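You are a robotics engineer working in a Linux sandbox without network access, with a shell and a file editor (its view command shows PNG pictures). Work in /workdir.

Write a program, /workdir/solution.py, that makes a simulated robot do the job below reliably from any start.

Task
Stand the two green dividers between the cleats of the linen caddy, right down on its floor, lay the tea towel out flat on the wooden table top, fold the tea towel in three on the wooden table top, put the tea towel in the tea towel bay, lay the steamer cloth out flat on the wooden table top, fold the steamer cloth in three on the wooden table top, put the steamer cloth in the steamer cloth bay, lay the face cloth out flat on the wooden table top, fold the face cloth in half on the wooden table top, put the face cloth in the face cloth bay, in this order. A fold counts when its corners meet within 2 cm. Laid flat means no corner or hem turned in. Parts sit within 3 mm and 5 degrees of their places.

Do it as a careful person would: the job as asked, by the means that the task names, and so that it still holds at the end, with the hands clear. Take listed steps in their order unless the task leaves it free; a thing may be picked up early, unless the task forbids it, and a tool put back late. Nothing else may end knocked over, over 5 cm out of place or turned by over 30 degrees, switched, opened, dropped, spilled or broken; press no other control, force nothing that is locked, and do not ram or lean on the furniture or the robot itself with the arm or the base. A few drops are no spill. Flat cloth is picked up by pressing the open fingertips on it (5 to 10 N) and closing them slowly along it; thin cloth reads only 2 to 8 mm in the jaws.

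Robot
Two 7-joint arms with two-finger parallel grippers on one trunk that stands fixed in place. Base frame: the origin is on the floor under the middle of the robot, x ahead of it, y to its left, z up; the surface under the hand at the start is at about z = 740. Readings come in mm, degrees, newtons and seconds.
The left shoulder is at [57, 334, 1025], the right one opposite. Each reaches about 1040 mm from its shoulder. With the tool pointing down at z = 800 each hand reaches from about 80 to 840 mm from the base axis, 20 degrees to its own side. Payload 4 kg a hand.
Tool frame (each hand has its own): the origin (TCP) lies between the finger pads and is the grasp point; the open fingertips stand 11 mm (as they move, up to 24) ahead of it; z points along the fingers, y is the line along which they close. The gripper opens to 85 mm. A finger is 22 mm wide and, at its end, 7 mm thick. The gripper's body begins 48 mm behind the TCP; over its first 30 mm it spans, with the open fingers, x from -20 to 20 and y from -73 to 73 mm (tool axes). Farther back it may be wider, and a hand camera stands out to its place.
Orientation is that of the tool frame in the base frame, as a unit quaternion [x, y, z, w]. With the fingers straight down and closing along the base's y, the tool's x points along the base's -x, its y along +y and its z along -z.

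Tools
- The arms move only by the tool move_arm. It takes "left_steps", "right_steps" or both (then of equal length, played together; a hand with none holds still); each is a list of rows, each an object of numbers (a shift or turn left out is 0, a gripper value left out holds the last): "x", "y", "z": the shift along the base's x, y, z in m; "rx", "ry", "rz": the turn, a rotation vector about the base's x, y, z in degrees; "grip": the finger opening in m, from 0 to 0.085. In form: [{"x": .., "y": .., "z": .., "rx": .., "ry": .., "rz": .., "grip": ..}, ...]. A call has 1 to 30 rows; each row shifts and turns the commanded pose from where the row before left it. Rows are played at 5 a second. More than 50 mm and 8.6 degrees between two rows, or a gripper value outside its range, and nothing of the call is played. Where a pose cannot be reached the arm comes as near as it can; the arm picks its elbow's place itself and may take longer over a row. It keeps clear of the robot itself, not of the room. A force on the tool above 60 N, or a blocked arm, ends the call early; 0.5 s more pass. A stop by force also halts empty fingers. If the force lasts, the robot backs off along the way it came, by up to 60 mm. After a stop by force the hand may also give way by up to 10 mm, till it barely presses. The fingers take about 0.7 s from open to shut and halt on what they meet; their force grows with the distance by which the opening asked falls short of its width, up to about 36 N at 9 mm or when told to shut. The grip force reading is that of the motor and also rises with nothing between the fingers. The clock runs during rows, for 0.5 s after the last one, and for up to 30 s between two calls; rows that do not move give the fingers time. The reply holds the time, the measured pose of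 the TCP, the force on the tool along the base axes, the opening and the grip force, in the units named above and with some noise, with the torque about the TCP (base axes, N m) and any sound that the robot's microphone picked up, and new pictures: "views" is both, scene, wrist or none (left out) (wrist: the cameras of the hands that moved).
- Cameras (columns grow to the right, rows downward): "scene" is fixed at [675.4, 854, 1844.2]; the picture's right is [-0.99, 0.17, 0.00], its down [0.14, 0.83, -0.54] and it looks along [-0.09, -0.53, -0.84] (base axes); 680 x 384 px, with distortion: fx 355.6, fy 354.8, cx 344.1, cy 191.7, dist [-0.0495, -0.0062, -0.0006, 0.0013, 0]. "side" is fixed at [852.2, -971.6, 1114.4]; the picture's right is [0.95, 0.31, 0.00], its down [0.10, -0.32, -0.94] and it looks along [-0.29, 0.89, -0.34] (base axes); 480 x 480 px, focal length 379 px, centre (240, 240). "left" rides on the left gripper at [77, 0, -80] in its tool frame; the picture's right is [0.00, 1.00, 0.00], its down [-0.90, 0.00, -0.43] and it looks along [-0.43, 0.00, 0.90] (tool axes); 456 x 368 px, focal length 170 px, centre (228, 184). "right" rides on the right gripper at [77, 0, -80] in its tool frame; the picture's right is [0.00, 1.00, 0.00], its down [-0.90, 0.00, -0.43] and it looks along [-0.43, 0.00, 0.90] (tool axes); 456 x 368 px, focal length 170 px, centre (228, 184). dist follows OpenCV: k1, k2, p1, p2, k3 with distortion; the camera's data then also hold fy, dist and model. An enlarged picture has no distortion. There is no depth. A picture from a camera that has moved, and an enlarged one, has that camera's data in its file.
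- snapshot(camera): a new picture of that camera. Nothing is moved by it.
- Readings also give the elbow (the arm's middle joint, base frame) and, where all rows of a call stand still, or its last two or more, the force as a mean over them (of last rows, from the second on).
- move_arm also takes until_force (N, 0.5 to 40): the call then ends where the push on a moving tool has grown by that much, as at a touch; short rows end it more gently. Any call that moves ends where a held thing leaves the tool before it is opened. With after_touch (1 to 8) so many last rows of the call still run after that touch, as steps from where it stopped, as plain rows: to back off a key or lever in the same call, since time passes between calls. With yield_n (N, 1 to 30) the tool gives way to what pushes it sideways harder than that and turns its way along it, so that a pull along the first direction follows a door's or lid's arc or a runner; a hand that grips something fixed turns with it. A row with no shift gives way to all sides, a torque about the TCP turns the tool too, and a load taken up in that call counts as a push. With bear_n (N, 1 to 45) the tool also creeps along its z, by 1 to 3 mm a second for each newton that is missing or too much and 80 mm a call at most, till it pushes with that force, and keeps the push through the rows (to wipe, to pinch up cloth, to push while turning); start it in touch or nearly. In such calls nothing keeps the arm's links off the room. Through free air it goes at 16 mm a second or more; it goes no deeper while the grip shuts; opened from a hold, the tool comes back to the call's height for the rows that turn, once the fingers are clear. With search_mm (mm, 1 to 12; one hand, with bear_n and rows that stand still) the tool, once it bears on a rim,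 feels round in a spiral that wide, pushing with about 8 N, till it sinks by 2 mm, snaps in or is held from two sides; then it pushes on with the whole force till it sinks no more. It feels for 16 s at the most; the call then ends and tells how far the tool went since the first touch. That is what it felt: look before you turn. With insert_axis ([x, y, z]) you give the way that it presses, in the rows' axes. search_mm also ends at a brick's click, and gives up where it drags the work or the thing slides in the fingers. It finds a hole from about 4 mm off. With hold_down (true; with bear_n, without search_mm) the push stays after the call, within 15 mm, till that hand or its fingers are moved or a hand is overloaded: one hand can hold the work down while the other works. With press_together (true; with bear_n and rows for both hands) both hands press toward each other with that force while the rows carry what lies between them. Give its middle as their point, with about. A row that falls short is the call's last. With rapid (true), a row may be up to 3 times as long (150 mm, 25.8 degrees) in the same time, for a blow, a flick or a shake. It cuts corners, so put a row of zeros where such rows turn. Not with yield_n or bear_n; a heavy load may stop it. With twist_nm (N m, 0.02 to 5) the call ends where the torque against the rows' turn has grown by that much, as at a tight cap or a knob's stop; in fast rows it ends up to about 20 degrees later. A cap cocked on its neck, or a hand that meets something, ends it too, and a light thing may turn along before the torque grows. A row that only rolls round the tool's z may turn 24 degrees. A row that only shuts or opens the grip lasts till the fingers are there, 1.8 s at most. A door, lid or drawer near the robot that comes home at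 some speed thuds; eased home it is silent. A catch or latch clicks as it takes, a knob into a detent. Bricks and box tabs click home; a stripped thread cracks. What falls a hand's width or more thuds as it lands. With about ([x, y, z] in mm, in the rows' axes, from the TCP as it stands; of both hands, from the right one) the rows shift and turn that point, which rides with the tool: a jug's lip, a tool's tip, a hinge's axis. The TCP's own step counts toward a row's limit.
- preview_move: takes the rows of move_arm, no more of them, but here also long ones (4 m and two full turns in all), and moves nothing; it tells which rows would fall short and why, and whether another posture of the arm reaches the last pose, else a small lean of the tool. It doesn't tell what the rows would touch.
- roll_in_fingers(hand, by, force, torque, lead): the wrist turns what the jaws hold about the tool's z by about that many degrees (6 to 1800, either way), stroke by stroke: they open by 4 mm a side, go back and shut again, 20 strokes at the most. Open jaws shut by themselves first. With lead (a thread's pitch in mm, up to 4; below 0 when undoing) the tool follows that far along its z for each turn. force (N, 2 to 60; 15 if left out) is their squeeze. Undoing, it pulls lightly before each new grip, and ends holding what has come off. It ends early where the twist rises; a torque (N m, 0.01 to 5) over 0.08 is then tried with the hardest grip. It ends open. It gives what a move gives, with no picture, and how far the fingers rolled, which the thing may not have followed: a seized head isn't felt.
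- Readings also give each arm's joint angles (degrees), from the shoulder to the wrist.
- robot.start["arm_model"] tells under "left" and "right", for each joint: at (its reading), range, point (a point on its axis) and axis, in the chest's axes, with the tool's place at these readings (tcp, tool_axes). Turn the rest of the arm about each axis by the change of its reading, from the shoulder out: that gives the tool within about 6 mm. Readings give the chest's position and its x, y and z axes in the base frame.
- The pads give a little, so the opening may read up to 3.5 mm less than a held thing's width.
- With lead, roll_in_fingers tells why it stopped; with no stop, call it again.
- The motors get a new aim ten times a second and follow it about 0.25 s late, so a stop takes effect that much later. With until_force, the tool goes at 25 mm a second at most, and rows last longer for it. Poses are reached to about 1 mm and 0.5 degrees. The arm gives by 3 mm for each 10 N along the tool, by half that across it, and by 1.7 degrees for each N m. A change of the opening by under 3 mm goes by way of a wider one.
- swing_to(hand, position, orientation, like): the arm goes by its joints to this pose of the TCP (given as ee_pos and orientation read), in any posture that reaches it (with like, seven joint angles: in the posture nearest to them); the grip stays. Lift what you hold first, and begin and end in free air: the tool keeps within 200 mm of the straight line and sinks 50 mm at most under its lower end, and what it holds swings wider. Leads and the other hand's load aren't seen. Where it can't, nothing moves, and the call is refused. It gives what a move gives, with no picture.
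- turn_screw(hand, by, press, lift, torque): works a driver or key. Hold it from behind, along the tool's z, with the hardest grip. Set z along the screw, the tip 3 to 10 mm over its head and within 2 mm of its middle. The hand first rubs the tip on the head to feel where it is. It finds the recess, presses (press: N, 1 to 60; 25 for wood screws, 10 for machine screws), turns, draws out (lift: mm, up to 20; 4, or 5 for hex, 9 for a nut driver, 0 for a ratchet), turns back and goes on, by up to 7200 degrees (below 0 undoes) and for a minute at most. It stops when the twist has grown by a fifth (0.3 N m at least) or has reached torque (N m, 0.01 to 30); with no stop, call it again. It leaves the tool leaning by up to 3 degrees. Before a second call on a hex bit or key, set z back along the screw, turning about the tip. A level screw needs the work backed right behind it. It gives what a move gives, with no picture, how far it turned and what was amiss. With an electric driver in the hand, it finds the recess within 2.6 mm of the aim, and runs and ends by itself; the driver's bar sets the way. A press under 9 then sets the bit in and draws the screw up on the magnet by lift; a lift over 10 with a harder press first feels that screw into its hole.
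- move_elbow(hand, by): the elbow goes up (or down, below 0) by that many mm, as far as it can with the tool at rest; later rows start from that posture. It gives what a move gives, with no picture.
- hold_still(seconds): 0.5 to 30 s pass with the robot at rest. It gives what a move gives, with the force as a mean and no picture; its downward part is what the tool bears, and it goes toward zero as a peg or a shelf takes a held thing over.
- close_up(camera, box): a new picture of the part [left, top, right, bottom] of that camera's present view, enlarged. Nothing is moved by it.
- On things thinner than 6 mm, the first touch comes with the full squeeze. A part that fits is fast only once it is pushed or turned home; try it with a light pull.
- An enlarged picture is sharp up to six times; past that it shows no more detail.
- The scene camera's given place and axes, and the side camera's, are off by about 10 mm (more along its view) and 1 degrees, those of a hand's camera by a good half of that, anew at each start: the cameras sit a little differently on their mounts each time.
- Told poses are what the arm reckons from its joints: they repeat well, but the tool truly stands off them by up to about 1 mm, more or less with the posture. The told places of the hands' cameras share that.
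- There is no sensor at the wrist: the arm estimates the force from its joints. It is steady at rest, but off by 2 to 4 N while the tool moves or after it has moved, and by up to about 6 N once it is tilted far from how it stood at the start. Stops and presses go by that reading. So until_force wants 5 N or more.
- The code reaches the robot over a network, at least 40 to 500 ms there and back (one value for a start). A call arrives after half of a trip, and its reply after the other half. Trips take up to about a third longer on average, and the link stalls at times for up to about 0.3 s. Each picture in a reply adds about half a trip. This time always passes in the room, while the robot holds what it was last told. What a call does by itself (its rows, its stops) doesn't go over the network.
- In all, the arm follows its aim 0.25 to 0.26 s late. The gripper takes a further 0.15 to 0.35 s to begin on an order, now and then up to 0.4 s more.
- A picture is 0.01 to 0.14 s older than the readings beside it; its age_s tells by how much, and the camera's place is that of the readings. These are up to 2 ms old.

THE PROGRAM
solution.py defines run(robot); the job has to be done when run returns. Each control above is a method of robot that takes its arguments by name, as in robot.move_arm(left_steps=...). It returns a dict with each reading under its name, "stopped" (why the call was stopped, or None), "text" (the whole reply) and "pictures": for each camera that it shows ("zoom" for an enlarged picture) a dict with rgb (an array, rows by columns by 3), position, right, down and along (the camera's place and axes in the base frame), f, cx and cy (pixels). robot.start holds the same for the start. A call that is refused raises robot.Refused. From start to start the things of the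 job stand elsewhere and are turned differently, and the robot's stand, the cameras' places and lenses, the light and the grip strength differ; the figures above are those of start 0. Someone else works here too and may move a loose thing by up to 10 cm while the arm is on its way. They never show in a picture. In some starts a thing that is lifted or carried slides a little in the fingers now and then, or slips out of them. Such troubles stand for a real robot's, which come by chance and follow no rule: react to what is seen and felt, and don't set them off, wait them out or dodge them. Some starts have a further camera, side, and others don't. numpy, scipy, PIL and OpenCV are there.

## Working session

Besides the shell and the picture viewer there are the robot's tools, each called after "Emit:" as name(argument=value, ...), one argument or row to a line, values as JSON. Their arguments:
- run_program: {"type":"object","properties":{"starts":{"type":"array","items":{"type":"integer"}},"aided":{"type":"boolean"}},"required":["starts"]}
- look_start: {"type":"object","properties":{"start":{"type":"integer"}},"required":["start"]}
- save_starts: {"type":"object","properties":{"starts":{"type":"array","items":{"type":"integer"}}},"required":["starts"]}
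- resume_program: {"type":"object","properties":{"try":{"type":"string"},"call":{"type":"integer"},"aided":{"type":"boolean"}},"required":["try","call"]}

Start 0 reads:
clock: 0.0
left_ee_pos: [471.0, 270.5, 1043.7]
left_orientation: [0.0, 1.0, -0.001, -0.001]
left_force: [0.0, 0.0, 0.0]
left_wrist_torque: [0.0, 0.0, 0.0]
left_opening: 85.1
left_finger_force: 0.1
left_joint angles: [-33.4, 27.1, -63.8, 87.5, 24.4, 80.7, 148.1]
left_elbow: [211.0, 440.1, 1401.9]
right_ee_pos: [535.3, -93.4, 1021.7]
right_orientation: [0.0, 1.0, 0.0, 0.0]
right_force: [0.0, 0.0, 0.0]
right_wrist_torque: [0.0, 0.0, 0.0]
right_opening: 85.1
right_finger_force: 0.0
right_joint angles: [11.1, 34.7, -29.1, 67.0, 16.2, 82.1, 142.0]
right_elbow: [293.8, -290.1, 1372.0]
chest position: [-0.1, 0.0, 1024.8]
chest axes: [[1.0, -0.0002, 0.0], [0.0002, 1.0, 0.0], [0.0, 0.0, 1.0]]
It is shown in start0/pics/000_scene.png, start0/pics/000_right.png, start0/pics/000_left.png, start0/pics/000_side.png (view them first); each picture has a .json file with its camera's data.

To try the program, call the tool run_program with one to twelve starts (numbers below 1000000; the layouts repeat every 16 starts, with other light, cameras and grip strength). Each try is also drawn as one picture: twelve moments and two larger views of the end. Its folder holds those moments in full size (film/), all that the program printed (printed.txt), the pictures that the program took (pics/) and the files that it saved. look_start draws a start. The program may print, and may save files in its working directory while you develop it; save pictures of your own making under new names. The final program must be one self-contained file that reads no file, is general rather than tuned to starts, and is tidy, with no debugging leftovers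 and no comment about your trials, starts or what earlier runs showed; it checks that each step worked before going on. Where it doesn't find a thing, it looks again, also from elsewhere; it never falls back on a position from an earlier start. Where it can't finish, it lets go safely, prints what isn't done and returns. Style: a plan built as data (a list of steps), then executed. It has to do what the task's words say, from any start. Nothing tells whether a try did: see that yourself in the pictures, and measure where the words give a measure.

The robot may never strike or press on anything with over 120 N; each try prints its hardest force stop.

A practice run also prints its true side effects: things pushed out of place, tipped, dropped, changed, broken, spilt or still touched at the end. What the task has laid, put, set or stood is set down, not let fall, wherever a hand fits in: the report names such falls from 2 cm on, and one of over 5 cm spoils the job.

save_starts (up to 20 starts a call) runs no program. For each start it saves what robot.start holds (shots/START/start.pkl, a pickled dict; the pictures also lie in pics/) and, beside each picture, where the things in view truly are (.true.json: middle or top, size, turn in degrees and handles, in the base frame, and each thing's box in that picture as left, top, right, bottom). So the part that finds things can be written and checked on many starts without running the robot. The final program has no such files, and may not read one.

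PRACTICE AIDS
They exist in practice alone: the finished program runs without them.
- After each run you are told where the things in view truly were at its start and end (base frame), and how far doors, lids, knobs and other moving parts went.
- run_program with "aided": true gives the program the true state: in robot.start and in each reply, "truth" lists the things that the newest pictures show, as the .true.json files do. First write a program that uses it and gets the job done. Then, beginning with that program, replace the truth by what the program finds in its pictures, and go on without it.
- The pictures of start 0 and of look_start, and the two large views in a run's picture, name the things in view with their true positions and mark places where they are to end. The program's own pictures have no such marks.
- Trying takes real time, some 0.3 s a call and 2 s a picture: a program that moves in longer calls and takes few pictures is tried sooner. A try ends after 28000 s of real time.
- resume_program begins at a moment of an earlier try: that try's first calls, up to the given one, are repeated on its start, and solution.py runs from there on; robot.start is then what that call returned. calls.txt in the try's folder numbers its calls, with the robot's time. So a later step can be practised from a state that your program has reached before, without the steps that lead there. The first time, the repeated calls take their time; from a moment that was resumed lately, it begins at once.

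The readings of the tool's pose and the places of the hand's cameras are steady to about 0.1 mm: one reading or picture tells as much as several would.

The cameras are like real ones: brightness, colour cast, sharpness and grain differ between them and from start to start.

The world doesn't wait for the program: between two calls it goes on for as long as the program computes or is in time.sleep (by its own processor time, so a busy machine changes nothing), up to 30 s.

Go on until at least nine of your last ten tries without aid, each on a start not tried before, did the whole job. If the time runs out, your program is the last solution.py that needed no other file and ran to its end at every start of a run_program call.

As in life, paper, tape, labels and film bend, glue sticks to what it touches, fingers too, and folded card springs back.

```bash
cd /workdir; ls -laR . | head -50; cat start0/pics/*.json; nproc; free -g; python3 -V; pip list 2>/dev/null
```

```text
.:
total 16
drwxr-xr-x  4 agent agent 4096 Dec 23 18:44 .
drwxr-xr-x 22 root  root  4096 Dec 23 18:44 ..
drwxr-xr-x  2 agent agent 4096 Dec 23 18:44 pics
drwxr-xr-x  3 agent agent 4096 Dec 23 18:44 start0

./pics:
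total 8
drwxr-xr-x 2 agent agent 4096 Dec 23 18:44 .
drwxr-xr-x 4 agent agent 4096 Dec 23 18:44 ..

./start0:
total 12
drwxr-xr-x 3 agent agent 4096 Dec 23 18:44 .
drwxr-xr-x 4 agent agent 4096 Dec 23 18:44 ..
drwxr-xr-x 2 agent agent 4096 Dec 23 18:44 pics

./start0/pics:
total 1200
drwxr-xr-x 2 agent agent   4096 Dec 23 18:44 .
drwxr-xr-x 3 agent agent   4096 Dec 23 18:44 ..
-rw-r--r-- 1 agent agent    195 Jan  1  1970 000_left.json
-rw-r--r-- 1 agent agent 212617 Jan  1  1970 000_left.png
-rw-r--r-- 1 agent agent    192 Jan  1  1970 000_right.json
-rw-r--r-- 1 agent agent 223653 Jan  1  1970 000_right.png
-rw-r--r-- 1 agent agent    275 Jan  1  1970 000_scene.json
-rw-r--r-- 1 agent agent 390131 Jan  1  1970 000_scene.png
-rw-r--r-- 1 agent agent    196 Jan  1  1970 000_side.json
-rw-r--r-- 1 agent agent 368779 Jan  1  1970 000_side.png
{"position": [393.9, 270.3, 1123.2], "right": [-0.0006, 1.0, -0.0018], "down": [0.9036, 0.0014, 0.4283], "along": [0.4283, -0.0014, -0.9036], "f": 170.2, "cx": 228.0, "cy": 184.0, "age_s": 0.039}{"position": [458.5, -93.7, 1100.7], "right": [0.0003, 1.0, -0.0006], "down": [0.9027, -0.0, 0.4303], "along": [0.4303, -0.0006, -0.9027], "f": 170.2, "cx": 228.0, "cy": 184.0, "age_s": 0.045}{"position": [675.4, 854.0, 1844.2], "right": [-0.986, 0.1668, 0.0], "down": [0.1408, 0.8326, -0.5357], "along": [-0.0894, -0.5282, -0.8444], "f": 355.6, "cx": 344.1, "cy": 191.7, "fy": 354.8, "dist": [-0.0495, -0.0062, -0.0006, 0.0013, 0], "model": "radial", "age_s": 0.089}{"position": [852.2, -971.6, 1114.4], "right": [0.9517, 0.3071, 0.0], "down": [0.1046, -0.3241, -0.9402], "along": [-0.2888, 0.8948, -0.3405], "f": 378.6, "cx": 240.0, "cy": 240.0, "age_s": 0.079}2
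               total        used        free      shared  buff/cache   available
Mem:               3           0           3           0           0           3
Swap:              0           0           0
Python 3.13.15
```

View /workdir/start0/pics/000_scene.png

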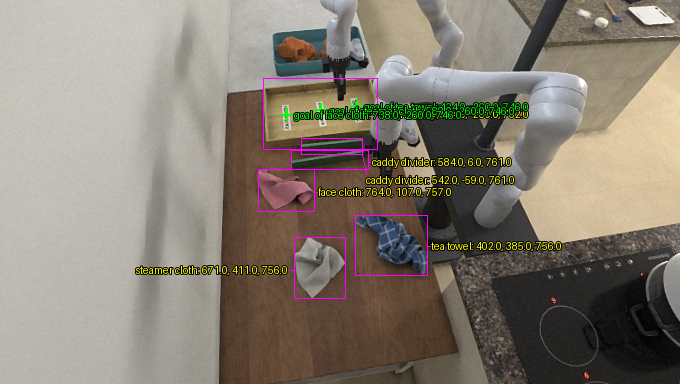

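View /workdir/start0/pics/000_right.png

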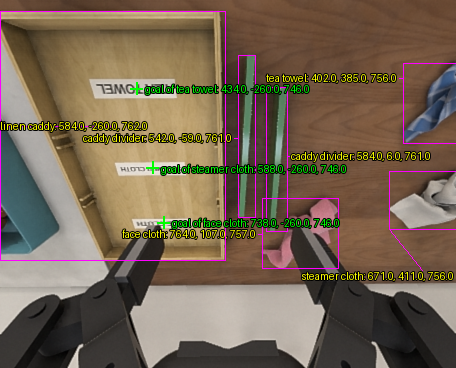

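View /workdir/start0/pics/000_left.png

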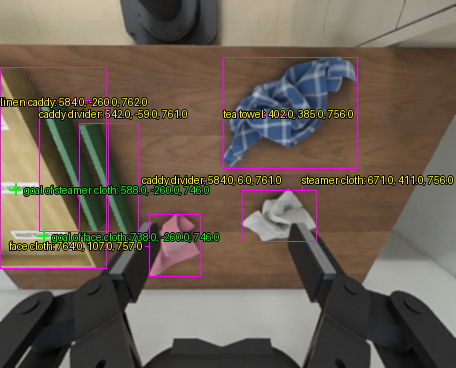

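View /workdir/start0/pics/000_side.png

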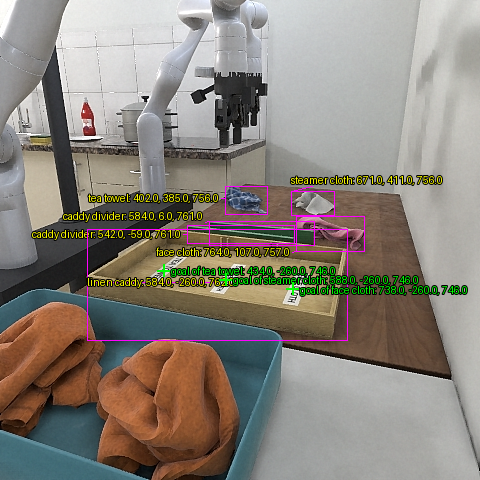

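Emit:
save_starts(
  starts=[0,1,2,3,4,5,6,7,8,9,10,11,12,13,14,15],
)

```text
shots/0: start.pkl, pics/000_scene.true.json, pics/000_right.true.json, pics/000_left.true.json, pics/000_side.true.json
shots/1: start.pkl, pics/000_scene.true.json, pics/000_right.true.json, pics/000_left.true.json, pics/000_side.true.json
shots/2: start.pkl, pics/000_scene.true.json, pics/000_right.true.json, pics/000_left.true.json, pics/000_side.true.json
shots/3: start.pkl, pics/000_scene.true.json, pics/000_right.true.json, pics/000_left.true.json, pics/000_side.true.json
shots/4: start.pkl, pics/000_scene.true.json, pics/000_right.true.json, pics/000_left.true.json, pics/000_side.true.json
shots/5: start.pkl, pics/000_scene.true.json, pics/000_right.true.json, pics/000_left.true.json, pics/000_side.true.json
shots/6: start.pkl, pics/000_scene.true.json, pics/000_right.true.json, pics/000_left.true.json, pics/000_side.true.json
shots/7: start.pkl, pics/000_scene.true.json, pics/000_right.true.json, pics/000_left.true.json, pics/000_side.true.json
shots/8: start.pkl, pics/000_scene.true.json, pics/000_right.true.json, pics/000_left.true.json, pics/000_side.true.json
shots/9: start.pkl, pics/000_scene.true.json, pics/000_right.true.json, pics/000_left.true.json, pics/000_side.true.json
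shots/10: start.pkl, pics/000_scene.true.json, pics/000_right.true.json, pics/000_left.true.json, pics/000_side.true.json
shots/11: start.pkl, pics/000_scene.true.json, pics/000_right.true.json, pics/000_left.true.json, pics/000_side.true.json
shots/12: start.pkl, pics/000_scene.true.json, pics/000_right.true.json, pics/000_left.true.json, pics/000_side.true.json
shots/13: start.pkl, pics/000_scene.true.json, pics/000_right.true.json, pics/000_left.true.json, pics/000_side.true.json
shots/14: start.pkl, pics/000_scene.true.json, pics/000_right.true.json, pics/000_left.true.json, pics/000_side.true.json
shots/15: start.pkl, pics/000_scene.true.json, pics/000_right.true.json, pics/000_left.true.json, pics/000_side.true.json
```

```bash
cd /workdir; ls -R shots/0 shots/1; for f in shots/0/pics/*.true.json; do echo $f; cat $f; echo; done; python3 -c "
import pickle
d=pickle.load(open('shots/0/start.pkl','rb'))
for k,v in d.items():
    if k=='pictures':
        for c,p in v.items(): print(c,{a:(b.shape if a=='rgb' else b) for a,b in p.items()})
    else: print(k,v)
"; python3 -c "
import pkgutil
print(sorted(m.name for m in pkgutil.iter_modules() if not m.name.startswith('_')))"; which gcc g++ cc clang
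```

```text
shots/0:
pics
start.pkl

shots/0/pics:
000_left.json
000_left.png
000_left.true.json
000_right.json
000_right.png
000_right.true.json
000_scene.json
000_scene.png
000_scene.true.json
000_side.json
000_side.png
000_side.true.json

shots/1:
pics
start.pkl

shots/1/pics:
000_left.json
000_left.png
000_left.true.json
000_right.json
000_right.png
000_right.true.json
000_scene.json
000_scene.png
000_scene.true.json
000_side.json
000_side.png
000_side.true.json
shots/0/pics/000_left.true.json
{"time_s": 0.0, "things": [{"name": "caddy divider", "centre": [584.0, 6.0, 761.0], "size": [298.0, 12.0, 43.0], "yaw": 3.0, "tilt": 0, "foot_top_z": [740.0, 783.0], "box": [79, 123, 138, 239]}, {"name": "caddy divider", "centre": [542.0, -59.0, 761.0], "size": [298.0, 12.0, 43.0], "yaw": -1.0, "tilt": 0, "foot_top_z": [740.0, 783.0], "box": [39, 100, 108, 231]}, {"name": "tea towel", "centre": [402.0, 385.0, 756.0], "corners": [[536.0, 284.0, 741.0], [360.0, 509.0, 759.0], [336.0, 493.0, 758.0], [434.0, 277.0, 746.0]], "top_z": 797.0, "own_corners": [[360.0, 509.0, 759.0], [326.0, 453.0, 741.0], [536.0, 284.0, 741.0], [403.0, 390.0, 768.0]], "lies_open": 0.26, "box": [223, 57, 357, 168]}, {"name": "wooden table top", "top": [651.0, 150.0, 740.0], "size": [1180.0, 674.0], "yaw": -90.0}, {"name": "tea towel bay", "top": [434.0, -260.0, 746.0], "size": [300.0, 165.0], "yaw": -90.0}, {"name": "steamer cloth", "centre": [671.0, 411.0, 756.0], "corners": [[754.0, 387.0, 748.0], [711.0, 525.0, 741.0], [593.0, 424.0, 741.0], [701.0, 314.0, 741.0]], "top_z": 797.0, "own_corners": [[641.0, 472.0, 743.0], [671.0, 373.0, 741.0], [701.0, 314.0, 741.0], [711.0, 525.0, 741.0]], "lies_open": 0.32, "box": [242, 190, 316, 241]}, {"name": "steamer cloth bay", "top": [588.0, -260.0, 746.0], "size":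 [300.0, 118.0], "yaw": -90.0}, {"name": "face cloth", "centre": [764.0, 107.0, 757.0], "corners": [[860.0, 47.0, 782.0], [809.0, 192.0, 744.0], [662.0, 142.0, 751.0], [847.0, 4.0, 743.0]], "top_z": 784.0, "own_corners": [[705.0, 182.0, 743.0], [727.0, 60.0, 743.0], [847.0, 4.0, 743.0], [809.0, 192.0, 744.0]], "lies_open": 0.34, "box": [149, 214, 200, 276]}, {"name": "face cloth bay", "top": [738.0, -260.0, 746.0], "size": [300.0, 158.0], "yaw": -90.0}, {"name": "linen caddy", "centre": [584.0, -260.0, 762.0], "size": [316.0, 481.0, 45.0], "yaw": -90.0, "tilt": 0, "foot_top_z": [740.0, 785.0], "box": [0, 67, 106, 268]}]}
shots/0/pics/000_right.true.json
{"time_s": 0.0, "things": [{"name": "caddy divider", "centre": [584.0, 6.0, 761.0], "size": [298.0, 12.0, 43.0], "yaw": 3.0, "tilt": 0, "foot_top_z": [740.0, 783.0], "box": [266, 87, 287, 231]}, {"name": "caddy divider", "centre": [542.0, -59.0, 761.0], "size": [298.0, 12.0, 43.0], "yaw": -1.0, "tilt": 0, "foot_top_z": [740.0, 783.0], "box": [238, 55, 255, 217]}, {"name": "tea towel", "centre": [402.0, 385.0, 756.0], "corners": [[536.0, 284.0, 741.0], [360.0, 509.0, 759.0], [336.0, 493.0, 758.0], [434.0, 277.0, 746.0]], "top_z": 797.0, "own_corners": [[360.0, 509.0, 759.0], [326.0, 453.0, 741.0], [536.0, 284.0, 741.0], [403.0, 390.0, 768.0]], "lies_open": 0.26, "box": [403, 63, 456, 143]}, {"name": "wooden table top", "top": [651.0, 150.0, 740.0], "size": [1180.0, 674.0], "yaw": -90.0}, {"name": "tea towel bay", "top": [434.0, -260.0, 746.0], "size": [300.0, 165.0], "yaw": -90.0}, {"name": "steamer cloth", "centre": [671.0, 411.0, 756.0], "corners": [[754.0, 387.0, 748.0], [711.0, 525.0, 741.0], [593.0, 424.0, 741.0], [701.0, 314.0, 741.0]], "top_z": 797.0, "own_corners": [[641.0, 472.0, 743.0], [671.0, 373.0, 741.0], [701.0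, 314.0, 741.0], [711.0, 525.0, 741.0]], "lies_open": 0.32, "box": [389, 171, 456, 229]}, {"name": "steamer cloth bay", "top": [588.0, -260.0, 746.0], "size": [300.0, 118.0], "yaw": -90.0}, {"name": "face cloth", "centre": [764.0, 107.0, 757.0], "corners": [[860.0, 47.0, 782.0], [809.0, 192.0, 744.0], [662.0, 142.0, 751.0], [847.0, 4.0, 743.0]], "top_z": 784.0, "own_corners": [[705.0, 182.0, 743.0], [727.0, 60.0, 743.0], [847.0, 4.0, 743.0], [809.0, 192.0, 744.0]], "lies_open": 0.34, "box": [262, 198, 338, 268]}, {"name": "face cloth bay", "top": [738.0, -260.0, 746.0], "size": [300.0, 158.0], "yaw": -90.0}, {"name": "linen caddy", "centre": [584.0, -260.0, 762.0], "size": [316.0, 481.0, 45.0], "yaw": -90.0, "tilt": 0, "foot_top_z": [740.0, 785.0], "box": [0, 11, 225, 260]}]}
shots/0/pics/000_scene.true.json
{"time_s": 0.0, "things": [{"name": "caddy divider", "centre": [584.0, 6.0, 761.0], "size": [298.0, 12.0, 43.0], "yaw": 3.0, "tilt": 0, "foot_top_z": [740.0, 783.0], "box": [291, 150, 368, 169]}, {"name": "caddy divider", "centre": [542.0, -59.0, 761.0], "size": [298.0, 12.0, 43.0], "yaw": -1.0, "tilt": 0, "foot_top_z": [740.0, 783.0], "box": [301, 138, 362, 154]}, {"name": "tea towel", "centre": [402.0, 385.0, 756.0], "corners": [[536.0, 284.0, 741.0], [360.0, 509.0, 759.0], [336.0, 493.0, 758.0], [434.0, 277.0, 746.0]], "top_z": 797.0, "own_corners": [[360.0, 509.0, 759.0], [326.0, 453.0, 741.0], [536.0, 284.0, 741.0], [403.0, 390.0, 768.0]], "lies_open": 0.26, "box": [355, 215, 427, 275]}, {"name": "wooden table top", "top": [651.0, 150.0, 740.0], "size": [1180.0, 674.0], "yaw": -90.0}, {"name": "tea towel bay", "top": [434.0, -260.0, 746.0], "size": [300.0, 165.0], "yaw": -90.0}, {"name": "steamer cloth", "centre": [671.0, 411.0, 756.0], "corners": [[754.0, 387.0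, 748.0], [711.0, 525.0, 741.0], [593.0, 424.0, 741.0], [701.0, 314.0, 741.0]], "top_z": 797.0, "own_corners": [[641.0, 472.0, 743.0], [671.0, 373.0, 741.0], [701.0, 314.0, 741.0], [711.0, 525.0, 741.0]], "lies_open": 0.32, "box": [294, 237, 345, 298]}, {"name": "steamer cloth bay", "top": [588.0, -260.0, 746.0], "size": [300.0, 118.0], "yaw": -90.0}, {"name": "face cloth", "centre": [764.0, 107.0, 757.0], "corners": [[860.0, 47.0, 782.0], [809.0, 192.0, 744.0], [662.0, 142.0, 751.0], [847.0, 4.0, 743.0]], "top_z": 784.0, "own_corners": [[705.0, 182.0, 743.0], [727.0, 60.0, 743.0], [847.0, 4.0, 743.0], [809.0, 192.0, 744.0]], "lies_open": 0.34, "box": [258, 169, 314, 211]}, {"name": "face cloth bay", "top": [738.0, -260.0, 746.0], "size": [300.0, 158.0], "yaw": -90.0}, {"name": "linen caddy", "centre": [584.0, -260.0, 762.0], "size": [316.0, 481.0, 45.0], "yaw": -90.0, "tilt": 0, "foot_top_z": [740.0, 785.0], "box": [263, 78, 377, 149]}]}
shots/0/pics/000_side.true.json
{"time_s": 0.0, "things": [{"name": "caddy divider", "centre": [584.0, 6.0, 761.0], "size": [298.0, 12.0, 43.0], "yaw": 3.0, "tilt": 0, "foot_top_z": [740.0, 783.0], "box": [209, 221, 314, 245]}, {"name": "caddy divider", "centre": [542.0, -59.0, 761.0], "size": [298.0, 12.0, 43.0], "yaw": -1.0, "tilt": 0, "foot_top_z": [740.0, 783.0], "box": [187, 225, 294, 243]}, {"name": "tea towel", "centre": [402.0, 385.0, 756.0], "corners": [[536.0, 284.0, 741.0], [360.0, 509.0, 759.0], [336.0, 493.0, 758.0], [434.0, 277.0, 746.0]], "top_z": 797.0, "own_corners": [[360.0, 509.0, 759.0], [326.0, 453.0, 741.0], [536.0, 284.0, 741.0], [403.0, 390.0, 768.0]], "lies_open": 0.26, "box": [225, 186, 267, 214]}, {"name": "wooden table top", "top": [651.0, 150.0, 740.0], "size": [1180.0, 674.0], "yaw": -90.0}, {"name": "tea towel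 bay", "top": [434.0, -260.0, 746.0], "size": [300.0, 165.0], "yaw": -90.0}, {"name": "steamer cloth", "centre": [671.0, 411.0, 756.0], "corners": [[754.0, 387.0, 748.0], [711.0, 525.0, 741.0], [593.0, 424.0, 741.0], [701.0, 314.0, 741.0]], "top_z": 797.0, "own_corners": [[641.0, 472.0, 743.0], [671.0, 373.0, 741.0], [701.0, 314.0, 741.0], [711.0, 525.0, 741.0]], "lies_open": 0.32, "box": [291, 191, 334, 215]}, {"name": "steamer cloth bay", "top": [588.0, -260.0, 746.0], "size": [300.0, 118.0], "yaw": -90.0}, {"name": "face cloth", "centre": [764.0, 107.0, 757.0], "corners": [[860.0, 47.0, 782.0], [809.0, 192.0, 744.0], [662.0, 142.0, 751.0], [847.0, 4.0, 743.0]], "top_z": 784.0, "own_corners": [[705.0, 182.0, 743.0], [727.0, 60.0, 743.0], [847.0, 4.0, 743.0], [809.0, 192.0, 744.0]], "lies_open": 0.34, "box": [296, 216, 364, 251]}, {"name": "face cloth bay", "top": [738.0, -260.0, 746.0], "size": [300.0, 158.0], "yaw": -90.0}, {"name": "linen caddy", "centre": [584.0, -260.0, 762.0], "size": [316.0, 481.0, 45.0], "yaw": -90.0, "tilt": 0, "foot_top_z": [740.0, 785.0], "box": [87, 229, 347, 340]}]}
stopped None
text clock: 0.0
left_ee_pos: [471.0, 270.5, 1043.7]
left_orientation: [0.0, 1.0, -0.001, -0.001]
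left_force: [0.0, 0.0, 0.0]
left_wrist_torque: [0.0, 0.0, 0.0]
left_opening: 85.1
left_finger_force: 0.1
left_joint angles: [-33.4, 27.1, -63.8, 87.5, 24.4, 80.7, 148.1]
left_elbow: [211.0, 440.1, 1401.9]
right_ee_pos: [535.3, -93.4, 1021.7]
right_orientation: [0.0, 1.0, 0.0, 0.0]
right_force: [0.0, 0.0, 0.0]
right_wrist_torque: [0.0, 0.0, 0.0]
right_opening: 85.1
right_finger_force: 0.0
right_joint angles: [11.1, 34.7, -29.1, 67.0, 16.2, 82.1, 142.0]
right_elbow: [293.8, -290.1, 1372.0]
chest position: [-0.1, 0.0, 1024.8]
chest axes: [[1.0, -0.0002, 0.0], [0.0002, 1.0, 0.0], [0.0, 0.0, 1.0]]
clock 0.0
left_ee_pos [471.0, 270.5, 1043.7]
left_orientation [0.0, 1.0, -0.001, -0.001]
left_force [0.0, 0.0, 0.0]
left_wrist_torque [0.0, 0.0, 0.0]
left_opening 85.1
left_finger_force 0.1
left_joint angles [-33.4, 27.1, -63.8, 87.5, 24.4, 80.7, 148.1]
left_elbow [211.0, 440.1, 1401.9]
right_ee_pos [535.3, -93.4, 1021.7]
right_orientation [0.0, 1.0, 0.0, 0.0]
right_force [0.0, 0.0, 0.0]
right_wrist_torque [0.0, 0.0, 0.0]
right_opening 85.1
right_finger_force 0.0
right_joint angles [11.1, 34.7, -29.1, 67.0, 16.2, 82.1, 142.0]
right_elbow [293.8, -290.1, 1372.0]
chest position [-0.1, 0.0, 1024.8]
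chest axes [[1.0, -0.0002, 0.0], [0.0002, 1.0, 0.0], [0.0, 0.0, 1.0]]
scene {'position': array([ 675.4,  854. , 1844.2]), 'right': array([-0.986 ,  0.1668,  0.    ]), 'down': array([ 0.1408,  0.8326, -0.5357]), 'along': array([-0.0894, -0.5282, -0.8444]), 'f': 355.6, 'cx': 344.1, 'cy': 191.7, 'fy': 354.8, 'dist': array([-0.0495, -0.0062, -0.0006,  0.0013,  0.    ]), 'model': 'radial', 'age_s': 0.089, 'rgb': (384, 680, 3)}
right {'position': array([ 458.5,  -93.7, 1100.7]), 'right': array([ 3.e-04,  1.e+00, -6.e-04]), 'down': array([ 0.9027, -0.    ,  0.4303]), 'along': array([ 4.303e-01, -6.000e-04, -9.027e-01]), 'f': 170.2, 'cx': 228.0, 'cy': 184.0, 'age_s': 0.045, 'rgb': (368, 456, 3)}
left {'position': array([ 393.9,  270.3, 1123.2]), 'right': array([-6.0e-04,  1.0e+00, -1.8e-03]), 'down': array([0.9036, 0.0014, 0.4283]), 'along': array([ 0.4283, -0.0014, -0.9036]), 'f': 170.2, 'cx': 228.0, 'cy': 184.0, 'age_s': 0.039, 'rgb': (368, 456, 3)}
side {'position': array([ 852.2, -971.6, 1114.4]), 'right': array([0.9517, 0.3071, 0.    ]), 'down': array([ 0.1046, -0.3241, -0.9402]), 'along': array([-0.2888,  0.8948, -0.3405]), 'f': 378.6, 'cx': 240.0, 'cy': 240.0, 'age_s': 0.079, 'rgb': (480, 480, 3)}
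arm_model {'left': {'at': [-33.39, 27.15, -63.79, 87.49, 24.38, 80.72, 148.1], 'range': [[-175.0, 175.0], [-126.0, 126.0], [-175.0, 175.0], [2.0, 145.0], [-175.0, 175.0], [-117.0, 117.0], [-175.0, 175.0]], 'point': [[60.0, 330.0, -128.4], [57.0, 334.5, 0.0], [133.7, 392.6, 187.2], [211.1, 440.3, 377.0], [383.1, 326.5, 345.8], [471.7, 271.2, 328.6], [471.3, 270.8, 161.1]], 'axis': [[0.0, 0.0, -1.0], [-0.5504, 0.8349, 0.0], [0.381, 0.2511, 0.8898], [0.4234, 0.8082, -0.4094], [0.8378, -0.5212, -0.1624], [0.5279, 0.8493, -0.0023], [-0.0022, -0.0013, -1.0]], 'slides': [False, False, False, False, False, False, False], 'tcp': [470.9, 270.6, 19.1], 'tool_axes': [[-1.0, -0.0005, 0.0022], [-0.0005, 1.0, -0.0013], [-0.0022, -0.0013, -1.0]]}, 'right': {'at': [11.13, 34.71, -29.11, 67.0, 16.24, 82.14, 141.97], 'range': [[-175.0, 175.0], [-126.0, 126.0], [-175.0, 175.0], [2.0, 145.0], [-175.0, 175.0], [-117.0, 117.0], [-175.0, 175.0]], 'point': [[60.0, -330.0, -128.4], [61.0, -335.3, 0.0], [179.8, -318.4, 172.9], [293.8, -290.3, 347.6], [452.9, -158.2, 320.9], [535.5, -93.4, 306.4], [535.4, -93.3, 139.0]], 'axis': [[0.0, 0.0, 1.0], [-0.1931, 0.9812, 0.0], [-0.5588, -0.11, -0.822], [-0.5611, 0.78, 0.277], [-0.7805, -0.61, 0.1368], [-0.6158, 0.7879, 0.0], [0.0, -0.0001, 1.0]], 'slides': [False, False, False, False, False, False, False], 'tcp': [535.4, -93.3, -3.1], 'tool_axes': [[-1.0, 0.0004, 0.0], [0.0004, 1.0, 0.0001], [0.0, 0.0001, -1.0]]}}
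['OpenGL', 'PIL', 'abc', 'absl', 'antigravity', 'argparse', 'array', 'ast', 'asyncio', 'base64', 'bdb', 'binascii', 'bisect', 'bz2', 'cProfile', 'calendar', 'cmath', 'cmd', 'code', 'codecs', 'codeop', 'collections', 'colorsys', 'compileall', 'concurrent', 'configparser', 'contextlib', 'contextvars', 'copy', 'copyreg', 'csv', 'ctypes', 'curses', 'cv2', 'dataclasses', 'datetime', 'dbm', 'decimal', 'difflib', 'dis', 'doctest', 'email', 'encodings', 'ensurepip', 'enum', 'etils', 'fcntl', 'filecmp', 'fileinput', 'fnmatch', 'fractions', 'fsspec', 'ftplib', 'functools', 'genericpath', 'getopt', 'getpass', 'gettext', 'glfw', 'glob', 'graphlib', 'grp', 'gzip', 'hashlib', 'heapq', 'hmac', 'html', 'http', 'idlelib', 'imaplib', 'importlib', 'importlib_resources', 'inspect', 'io', 'ipaddress', 'json', 'keyword', 'linecache', 'locale', 'logging', 'lzma', 'mailbox', 'math', 'mimetypes', 'mmap', 'modulefinder', 'mujoco', 'multiprocessing', 'netrc', 'ntpath', 'nturl2path', 'numbers', 'numpy', 'opcode', 'operator', 'optparse', 'os', 'pathlib', 'pdb', 'pickle', 'pickletools', 'pkgutil', 'platform', 'plistlib', 'poplib', 'posixpath', 'pprint', 'profile', 'pstats', 'pty', 'py_compile', 'pyclbr', 'pydoc', 'pydoc_data', 'pyexpat', 'queue', 'quopri', 'random', 're', 'readline', 'reprlib', 'resource', 'rlcompleter', 'robot_link', 'runpy', 'sched', 'scipy', 'secrets', 'select', 'selectors', 'shelve', 'shlex', 'shutil', 'signal', 'site', 'smtplib', 'socket', 'socketserver', 'sqlite3', 'sre_compile', 'sre_constants', 'sre_parse', 'ssl', 'stat', 'statistics', 'string', 'stringprep', 'struct', 'subprocess', 'symtable', 'sysconfig', 'syslog', 'tabnanny', 'tarfile', 'tempfile', 'termios', 'test', 'textwrap', 'this', 'threading', 'timeit', 'tkinter', 'token', 'tokenize', 'tomllib', 'trace', 'traceback',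 'tracemalloc', 'tty', 'turtle', 'turtledemo', 'types', 'typing', 'typing_extensions', 'unicodedata', 'unittest', 'urllib', 'uuid', 'venv', 'warnings', 'wave', 'weakref', 'webbrowser', 'wsgiref', 'xml', 'xmlrpc', 'xxlimited', 'xxlimited_35', 'xxsubtype', 'zipapp', 'zipfile', 'zipimport', 'zipp', 'zlib', 'zoneinfo']which: no gcc in (/usr/local/sbin:/usr/local/bin:/usr/sbin:/usr/bin:/sbin:/bin)
which: no g++ in (/usr/local/sbin:/usr/local/bin:/usr/sbin:/usr/bin:/sbin:/bin)
which: no cc in (/usr/local/sbin:/usr/local/bin:/usr/sbin:/usr/bin:/sbin:/bin)
which: no clang in (/usr/local/sbin:/usr/local/bin:/usr/sbin:/usr/bin:/sbin:/bin)
```

```bash
cd /workdir; cat > dump.py <<'E'
import json,glob,pickle,numpy as np
for s in range(16):
    th={}
    for f in glob.glob(f'shots/{s}/pics/*.true.json'):
        for t in json.load(open(f))['things']:
            k=t['name']+str(t.get('centre',''))
            th[k]=t
    d=pickle.load(open(f'shots/{s}/start.pkl','rb'))
    print('==',s,list(d['pictures']),d['left_ee_pos'],d['right_ee_pos'],d['chest position'],d['pictures']['scene']['position'])
    for k in sorted(th):
        t=th[k]
        print('  ',t['name'],t.get('centre',t.get('top')),t.get('size',''),t.get('yaw',''),t.get('lies_open',''),t.get('top_z',''))
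E
python3 dump.py
python3 -c "
from PIL import Image
for k in range(2):
    W=Image.new('RGB',(680*2,384*4))
    for i in range(8):
        W.paste(Image.open(f'shots/{k*8+i}/pics/000_scene.png'),((i%2)*680,(i//2)*384))
    W.save(f'/tmp/m{k}.png')
"
```

```text
== 0 ['scene', 'right', 'left', 'side'] [471.0, 270.5, 1043.7] [535.3, -93.4, 1021.7] [-0.1, 0.0, 1024.8] [ 675.4  854.  1844.2]
   caddy divider [542.0, -59.0, 761.0] [298.0, 12.0, 43.0] -1.0  
   caddy divider [584.0, 6.0, 761.0] [298.0, 12.0, 43.0] 3.0  
   face cloth bay [738.0, -260.0, 746.0] [300.0, 158.0] -90.0  
   face cloth [764.0, 107.0, 757.0]   0.34 784.0
   linen caddy [584.0, -260.0, 762.0] [316.0, 481.0, 45.0] -90.0  
   steamer cloth bay [588.0, -260.0, 746.0] [300.0, 118.0] -90.0  
   steamer cloth [671.0, 411.0, 756.0]   0.32 797.0
   tea towel bay [434.0, -260.0, 746.0] [300.0, 165.0] -90.0  
   tea towel [402.0, 385.0, 756.0]   0.26 797.0
   wooden table top [651.0, 150.0, 740.0] [1180.0, 674.0] -90.0  
== 1 ['scene', 'right', 'left', 'side'] [512.3, 544.7, 1023.2] [515.6, -465.1, 985.1] [0.0, -0.1, 1024.9] [  38.9 1090.5 1539.8]
   caddy divider [426.0, 251.0, 761.0] [298.0, 12.0, 43.0] -7.0  
   caddy divider [562.0, 132.0, 761.0] [298.0, 12.0, 43.0] 7.0  
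   face cloth bay [688.0, -110.0, 746.0] [300.0, 158.0] -90.0  
   face cloth [761.0, 302.0, 759.0]   0.37 790.0
   linen caddy [534.0, -110.0, 762.0] [316.0, 481.0, 45.0] -90.0  
   orange t-shirt [405.0, -494.0, 777.0]   0.19 856.0
   orange t-shirt [607.0, -513.0, 778.0]   0.18 859.0
   steamer cloth bay [538.0, -110.0, 746.0] [300.0, 118.0] -90.0  
   steamer cloth [616.0, 584.0, 759.0]   0.25 802.0
   tea towel bay [384.0, -110.0, 746.0] [300.0, 165.0] -90.0  
   tea towel [367.0, 515.0, 755.0]   0.25 799.0
   washing basket [503.0, -505.0, 777.0] [250.0, 430.0, 75.0] -90.0  
   wooden table top [601.0, 300.0, 740.0] [1180.0, 674.0] -90.0  
== 2 ['scene', 'right', 'left', 'side'] [467.7, 480.4, 1088.2] [375.6, -8.7, 1036.3] [0.1, -0.0, 1025.0] [ 731.9 -547.2 1743.3]
   caddy divider [408.0, 49.0, 761.0] [298.0, 12.0, 43.0] 4.0  
   caddy divider [420.0, 173.0, 761.0] [298.0, 12.0, 43.0] 34.0  
   face cloth bay [638.0, -160.0, 746.0] [300.0, 158.0] -90.0  
   face cloth [654.0, 217.0, 760.0]   0.34 793.0
   linen caddy [485.0, -160.0, 762.0] [316.0, 481.0, 45.0] -90.0  
   steamer cloth bay [488.0, -160.0, 746.0] [300.0, 118.0] -90.0  
   steamer cloth [621.0, 489.0, 755.0]   0.32 789.0
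   tea towel bay [335.0, -160.0, 746.0] [300.0, 165.0] -90.0  
   tea towel [320.0, 447.0, 756.0]   0.27 799.0
   wooden table top [551.0, 250.0, 740.0] [1180.0, 674.0] -90.0  
== 3 ['scene', 'right', 'left', 'side'] [457.4, 352.7, 1083.2] [467.5, -574.6, 1023.7] [-0.0, 0.1, 1024.8] [ 871.2 1006.2 1572.4]
   caddy divider [476.0, 71.0, 761.0] [298.0, 12.0, 43.0] 150.0  
   caddy divider [514.0, -41.0, 761.0] [298.0, 12.0, 43.0] 2.0  
   face cloth bay [738.0, -260.0, 746.0] [300.0, 158.0] -90.0  
   face cloth [782.0, 155.0, 759.0]   0.38 790.0
   linen caddy [585.0, -260.0, 762.0] [316.0, 481.0, 45.0] -90.0  
   orange t-shirt [455.0, -644.0, 777.0]   0.19 856.0
   orange t-shirt [657.0, -663.0, 778.0]   0.18 859.0
   steamer cloth bay [588.0, -260.0, 746.0] [300.0, 118.0] -90.0  
   steamer cloth [718.0, 440.0, 759.0]   0.25 796.0
   tea towel bay [435.0, -260.0, 746.0] [300.0, 165.0] -90.0  
   tea towel [415.0, 406.0, 758.0]   0.24 801.0
   washing basket [553.0, -655.0, 777.0] [250.0, 430.0, 75.0] -90.0  
   wooden table top [651.0, 150.0, 740.0] [1180.0, 674.0] -90.0  
== 4 ['scene', 'right', 'left', 'side'] [490.5, 362.4, 1011.1] [466.8, -576.4, 1052.5] [-0.2, -0.2, 1024.9] [ 816.1 -795.9 1652.3]
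   caddy divider [509.0, -76.0, 761.0] [298.0, 12.0, 43.0] 1.0  
   caddy divider [580.0, 105.0, 761.0] [298.0, 12.0, 43.0] 67.0  
   face cloth bay [738.0, -260.0, 746.0] [300.0, 158.0] -90.0  
   face cloth [828.0, 183.0, 759.0]   0.38 790.0
   orange t-shirt [455.0, -644.0, 777.0]   0.19 856.0
   orange t-shirt [657.0, -663.0, 778.0]   0.18 859.0
   steamer cloth bay [588.0, -260.0, 746.0] [300.0, 118.0] -90.0  
   steamer cloth [714.0, 398.0, 761.0]   0.22 810.0
   tea towel bay [434.0, -260.0, 746.0] [300.0, 165.0] -90.0  
   tea towel [465.0, 367.0, 755.0]   0.25 794.0
   washing basket [553.0, -655.0, 777.0] [250.0, 430.0, 75.0] -90.0  
   wooden table top [651.0, 150.0, 740.0] [1180.0, 674.0] -90.0  
== 5 ['scene', 'right', 'left', 'side'] [482.0, 401.2, 1000.0] [375.2, -25.6, 1076.8] [-0.1, -0.1, 1024.8] [ 766.9 -590.3 1746.6]
   caddy divider [498.0, -22.0, 761.0] [298.0, 12.0, 43.0] -3.0  
   caddy divider [547.0, 46.0, 761.0] [298.0, 12.0, 43.0] -5.0  
   face cloth bay [688.0, -210.0, 746.0] [300.0, 158.0] -90.0  
   face cloth [668.0, 241.0, 757.0]   0.39 784.0
   linen caddy [534.0, -210.0, 762.0] [316.0, 481.0, 45.0] -90.0  
   steamer cloth bay [538.0, -210.0, 746.0] [300.0, 118.0] -90.0  
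   steamer cloth [640.0, 528.0, 758.0]   0.29 798.0
   tea towel bay [384.0, -210.0, 746.0] [300.0, 165.0] -90.0  
   tea towel [363.0, 430.0, 756.0]   0.26 797.0
   wooden table top [601.0, 200.0, 740.0] [1180.0, 674.0] -90.0  
== 6 ['scene', 'right', 'left', 'side'] [455.6, 297.3, 1086.0] [373.6, -45.3, 1062.0] [0.1, -0.2, 1024.9] [ 584.4 -722.4 1693.5]
   caddy divider [594.0, -53.0, 761.0] [298.0, 12.0, 43.0] 1.0  
   caddy divider [638.0, 50.0, 761.0] [298.0, 12.0, 43.0] 29.0  
   face cloth bay [738.0, -260.0, 746.0] [300.0, 158.0] -90.0  
   face cloth [801.0, 165.0, 759.0]   0.38 792.0
   linen caddy [585.0, -260.0, 762.0] [316.0, 481.0, 45.0] -90.0  
   steamer cloth bay [588.0, -260.0, 746.0] [300.0, 118.0] -90.0  
   steamer cloth [640.0, 405.0, 754.0]   0.36 783.0
   tea towel bay [435.0, -260.0, 746.0] [300.0, 165.0] -90.0  
   tea towel [397.0, 398.0, 758.0]   0.23 803.0
   wooden table top [651.0, 150.0, 740.0] [1180.0, 674.0] -90.0  
== 7 ['scene', 'right', 'left', 'side'] [467.8, 276.3, 1034.4] [443.0, -124.6, 1078.3] [0.1, -0.0, 1024.8] [ 626.9 -580.2 1827.5]
   caddy divider [504.0, 109.0, 761.0] [298.0, 12.0, 43.0] -173.0  
   caddy divider [558.0, -17.0, 761.0] [298.0, 12.0, 43.0] -5.0  
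   face cloth bay [738.0, -260.0, 746.0] [300.0, 158.0] -90.0  
   face cloth [773.0, 215.0, 759.0]   0.38 790.0
   linen caddy [584.0, -260.0, 762.0] [316.0, 481.0, 45.0] -90.0  
   steamer cloth bay [588.0, -260.0, 746.0] [300.0, 118.0] -90.0  
   steamer cloth [706.0, 446.0, 756.0]   0.26 795.0
   tea towel bay [434.0, -260.0, 746.0] [300.0, 165.0] -90.0  
   tea towel [406.0, 363.0, 757.0]   0.26 800.0
   wooden table top [651.0, 150.0, 740.0] [1180.0, 674.0] -90.0  
== 8 ['scene', 'right', 'left', 'side'] [470.7, 399.9, 1079.8] [457.9, -42.4, 1002.4] [0.1, -0.1, 1024.8] [ 701.9 -563.1 1835.1]
   caddy divider [589.0, -37.0, 761.0] [298.0, 12.0, 43.0] -17.0  
   caddy divider [606.0, 52.0, 761.0] [298.0, 12.0, 43.0] 1.0  
   face cloth bay [738.0, -260.0, 746.0] [300.0, 158.0] -90.0  
   face cloth [757.0, 186.0, 759.0]   0.36 790.0
   linen caddy [584.0, -260.0, 762.0] [316.0, 481.0, 45.0] -90.0  
   steamer cloth bay [588.0, -260.0, 746.0] [300.0, 118.0] -90.0  
   steamer cloth [713.0, 391.0, 757.0]   0.31 798.0
   tea towel bay [434.0, -260.0, 746.0] [300.0, 165.0] -90.0  
   tea towel [465.0, 367.0, 755.0]   0.25 794.0
   wooden table top [651.0, 150.0, 740.0] [1180.0, 674.0] -90.0  
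== 9 ['scene', 'right', 'left', 'side'] [412.1, 472.2, 1086.7] [456.0, -59.2, 1008.1] [0.1, -0.1, 1024.8] [  669.4 -1006.8  1772.7]
   caddy divider [559.0, 160.0, 761.0] [298.0, 12.0, 43.0] -16.0  
   caddy divider [578.0, 41.0, 761.0] [298.0, 12.0, 43.0] 4.0  
   face cloth bay [738.0, -160.0, 746.0] [300.0, 158.0] -90.0  
   face cloth [773.0, 246.0, 759.0]   0.38 789.0
   linen caddy [584.0, -160.0, 762.0] [316.0, 481.0, 45.0] -90.0  
   steamer cloth bay [588.0, -160.0, 746.0] [300.0, 118.0] -90.0  
   steamer cloth [719.0, 465.0, 755.0]   0.32 790.0
   tea towel bay [434.0, -160.0, 746.0] [300.0, 165.0] -90.0  
   tea towel [430.0, 497.0, 758.0]   0.25 794.0
   wooden table top [651.0, 250.0, 740.0] [1180.0, 674.0] -90.0  
== 10 ['scene', 'right', 'left', 'side'] [502.1, 375.3, 1031.4] [525.4, -137.0, 1028.1] [-0.2, -0.1, 1024.9] [ 369.7 -863.7 1474.2]
   caddy divider [410.0, -64.0, 761.0] [298.0, 12.0, 43.0] -6.0  
   caddy divider [467.0, 26.0, 761.0] [298.0, 12.0, 43.0] 18.0  
   face cloth bay [638.0, -260.0, 746.0] [300.0, 158.0] -90.0  
   face cloth [649.0, 131.0, 758.0]   0.38 789.0
   linen caddy [484.0, -260.0, 762.0] [316.0, 481.0, 45.0] -90.0  
   steamer cloth bay [488.0, -260.0, 746.0] [300.0, 118.0] -90.0  
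   steamer cloth [620.0, 392.0, 762.0]   0.21 814.0
   tea towel bay [334.0, -260.0, 746.0] [300.0, 165.0] -90.0  
   tea towel [318.0, 371.0, 755.0]   0.27 794.0
   wooden table top [551.0, 150.0, 740.0] [1180.0, 674.0] -90.0  
== 11 ['scene', 'right', 'left', 'side'] [447.6, 554.3, 992.6] [375.2, -21.2, 1051.1] [0.1, 0.0, 1024.8] [ 664.5 -706.4 1576.4]
   caddy divider [445.0, 60.0, 761.0] [298.0, 12.0, 43.0] -4.0  
   caddy divider [557.0, 190.0, 761.0] [298.0, 12.0, 43.0] 170.0  
   face cloth bay [638.0, -160.0, 746.0] [300.0, 158.0] -90.0  
   face cloth [657.0, 286.0, 759.0]   0.36 790.0
   linen caddy [484.0, -160.0, 762.0] [316.0, 481.0, 45.0] -90.0  
   steamer cloth bay [488.0, -160.0, 746.0] [300.0, 118.0] -90.0  
   steamer cloth [615.0, 507.0, 759.0]   0.25 793.0
   tea towel bay [334.0, -160.0, 746.0] [300.0, 165.0] -90.0  
   tea towel [313.0, 431.0, 757.0]   0.24 798.0
   wooden table top [551.0, 250.0, 740.0] [1180.0, 674.0] -90.0  
== 12 ['scene', 'right', 'left', 'side'] [471.8, 412.4, 1075.5] [376.2, 4.5, 1047.8] [-0.0, -0.0, 1024.6] [ 868.7 -614.  1657.4]
   caddy divider [499.0, 235.0, 761.0] [298.0, 12.0, 43.0] -41.0  
   caddy divider [514.0, 47.0, 761.0] [298.0, 12.0, 43.0] 6.0  
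   face cloth bay [738.0, -160.0, 746.0] [300.0, 158.0] -90.0  
   face cloth [792.0, 263.0, 758.0]   0.37 789.0
   linen caddy [585.0, -160.0, 762.0] [316.0, 481.0, 45.0] -90.0  
   steamer cloth bay [588.0, -160.0, 746.0] [300.0, 118.0] -90.0  
   steamer cloth [704.0, 533.0, 754.0]   0.36 793.0
   tea towel bay [435.0, -160.0, 746.0] [300.0, 165.0] -90.0  
   tea towel [434.0, 511.0, 754.0]   0.29 786.0
   wooden table top [651.0, 250.0, 740.0] [1180.0, 674.0] -90.0  
== 13 ['scene', 'right', 'left', 'side'] [443.9, 461.7, 1091.1] [458.1, -44.4, 998.5] [0.1, 0.1, 1024.8] [ 537.  -831.  1468.5]
   caddy divider [454.0, 80.0, 761.0] [298.0, 12.0, 43.0] 8.0  
   caddy divider [485.0, -13.0, 761.0] [298.0, 12.0, 43.0] -6.0  
   face cloth bay [688.0, -210.0, 746.0] [300.0, 158.0] -90.0  
   face cloth [680.0, 220.0, 759.0]   0.37 789.0
   linen caddy [535.0, -210.0, 762.0] [316.0, 481.0, 45.0] -90.0  
   steamer cloth bay [538.0, -210.0, 746.0] [300.0, 118.0] -90.0  
   steamer cloth [637.0, 481.0, 758.0]   0.3 803.0
   tea towel bay [385.0, -210.0, 746.0] [300.0, 165.0] -90.0  
   tea towel [366.0, 446.0, 756.0]   0.23 789.0
   wooden table top [601.0, 200.0, 740.0] [1180.0, 674.0] -90.0  
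== 14 ['scene', 'right', 'left', 'side'] [565.9, 454.7, 1000.7] [452.6, -81.6, 1046.7] [-0.1, 0.1, 1024.9] [ 561.3 -836.9 1541.7]
   caddy divider [515.0, -4.0, 761.0] [298.0, 12.0, 43.0] -176.0  
   caddy divider [586.0, -50.0, 761.0] [298.0, 12.0, 43.0] 0.0  
   face cloth bay [738.0, -260.0, 746.0] [300.0, 158.0] -90.0  
   face cloth [781.0, 214.0, 759.0]   0.38 790.0
   linen caddy [584.0, -260.0, 762.0] [316.0, 481.0, 45.0] -90.0  
   steamer cloth bay [588.0, -260.0, 746.0] [300.0, 118.0] -90.0  
   steamer cloth [668.0, 436.0, 753.0]   0.28 786.0
   tea towel bay [434.0, -260.0, 746.0] [300.0, 165.0] -90.0  
   tea towel [423.0, 342.0, 756.0]   0.24 793.0
   wooden table top [651.0, 150.0, 740.0] [1180.0, 674.0] -90.0  
== 15 ['scene', 'right', 'left', 'side'] [480.3, 402.8, 1012.0] [450.4, -91.6, 1031.8] [-0.0, -0.0, 1024.9] [ 616.5 -568.5 1834.3]
   caddy divider [436.0, 73.0, 761.0] [298.0, 12.0, 43.0] -10.0  
   caddy divider [492.0, -73.0, 761.0] [298.0, 12.0, 43.0] -1.0  
   face cloth bay [688.0, -260.0, 746.0] [300.0, 158.0] -90.0  
   face cloth [731.0, 175.0, 757.0]   0.35 783.0
   linen caddy [534.0, -260.0, 762.0] [316.0, 481.0, 45.0] -90.0  
   steamer cloth bay [538.0, -260.0, 746.0] [300.0, 118.0] -90.0  
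   steamer cloth [633.0, 397.0, 759.0]   0.27 797.0
   tea towel bay [384.0, -260.0, 746.0] [300.0, 165.0] -90.0  
   tea towel [362.0, 328.0, 757.0]   0.27 797.0
   wooden table top [601.0, 150.0, 740.0] [1180.0, 674.0] -90.0  
```

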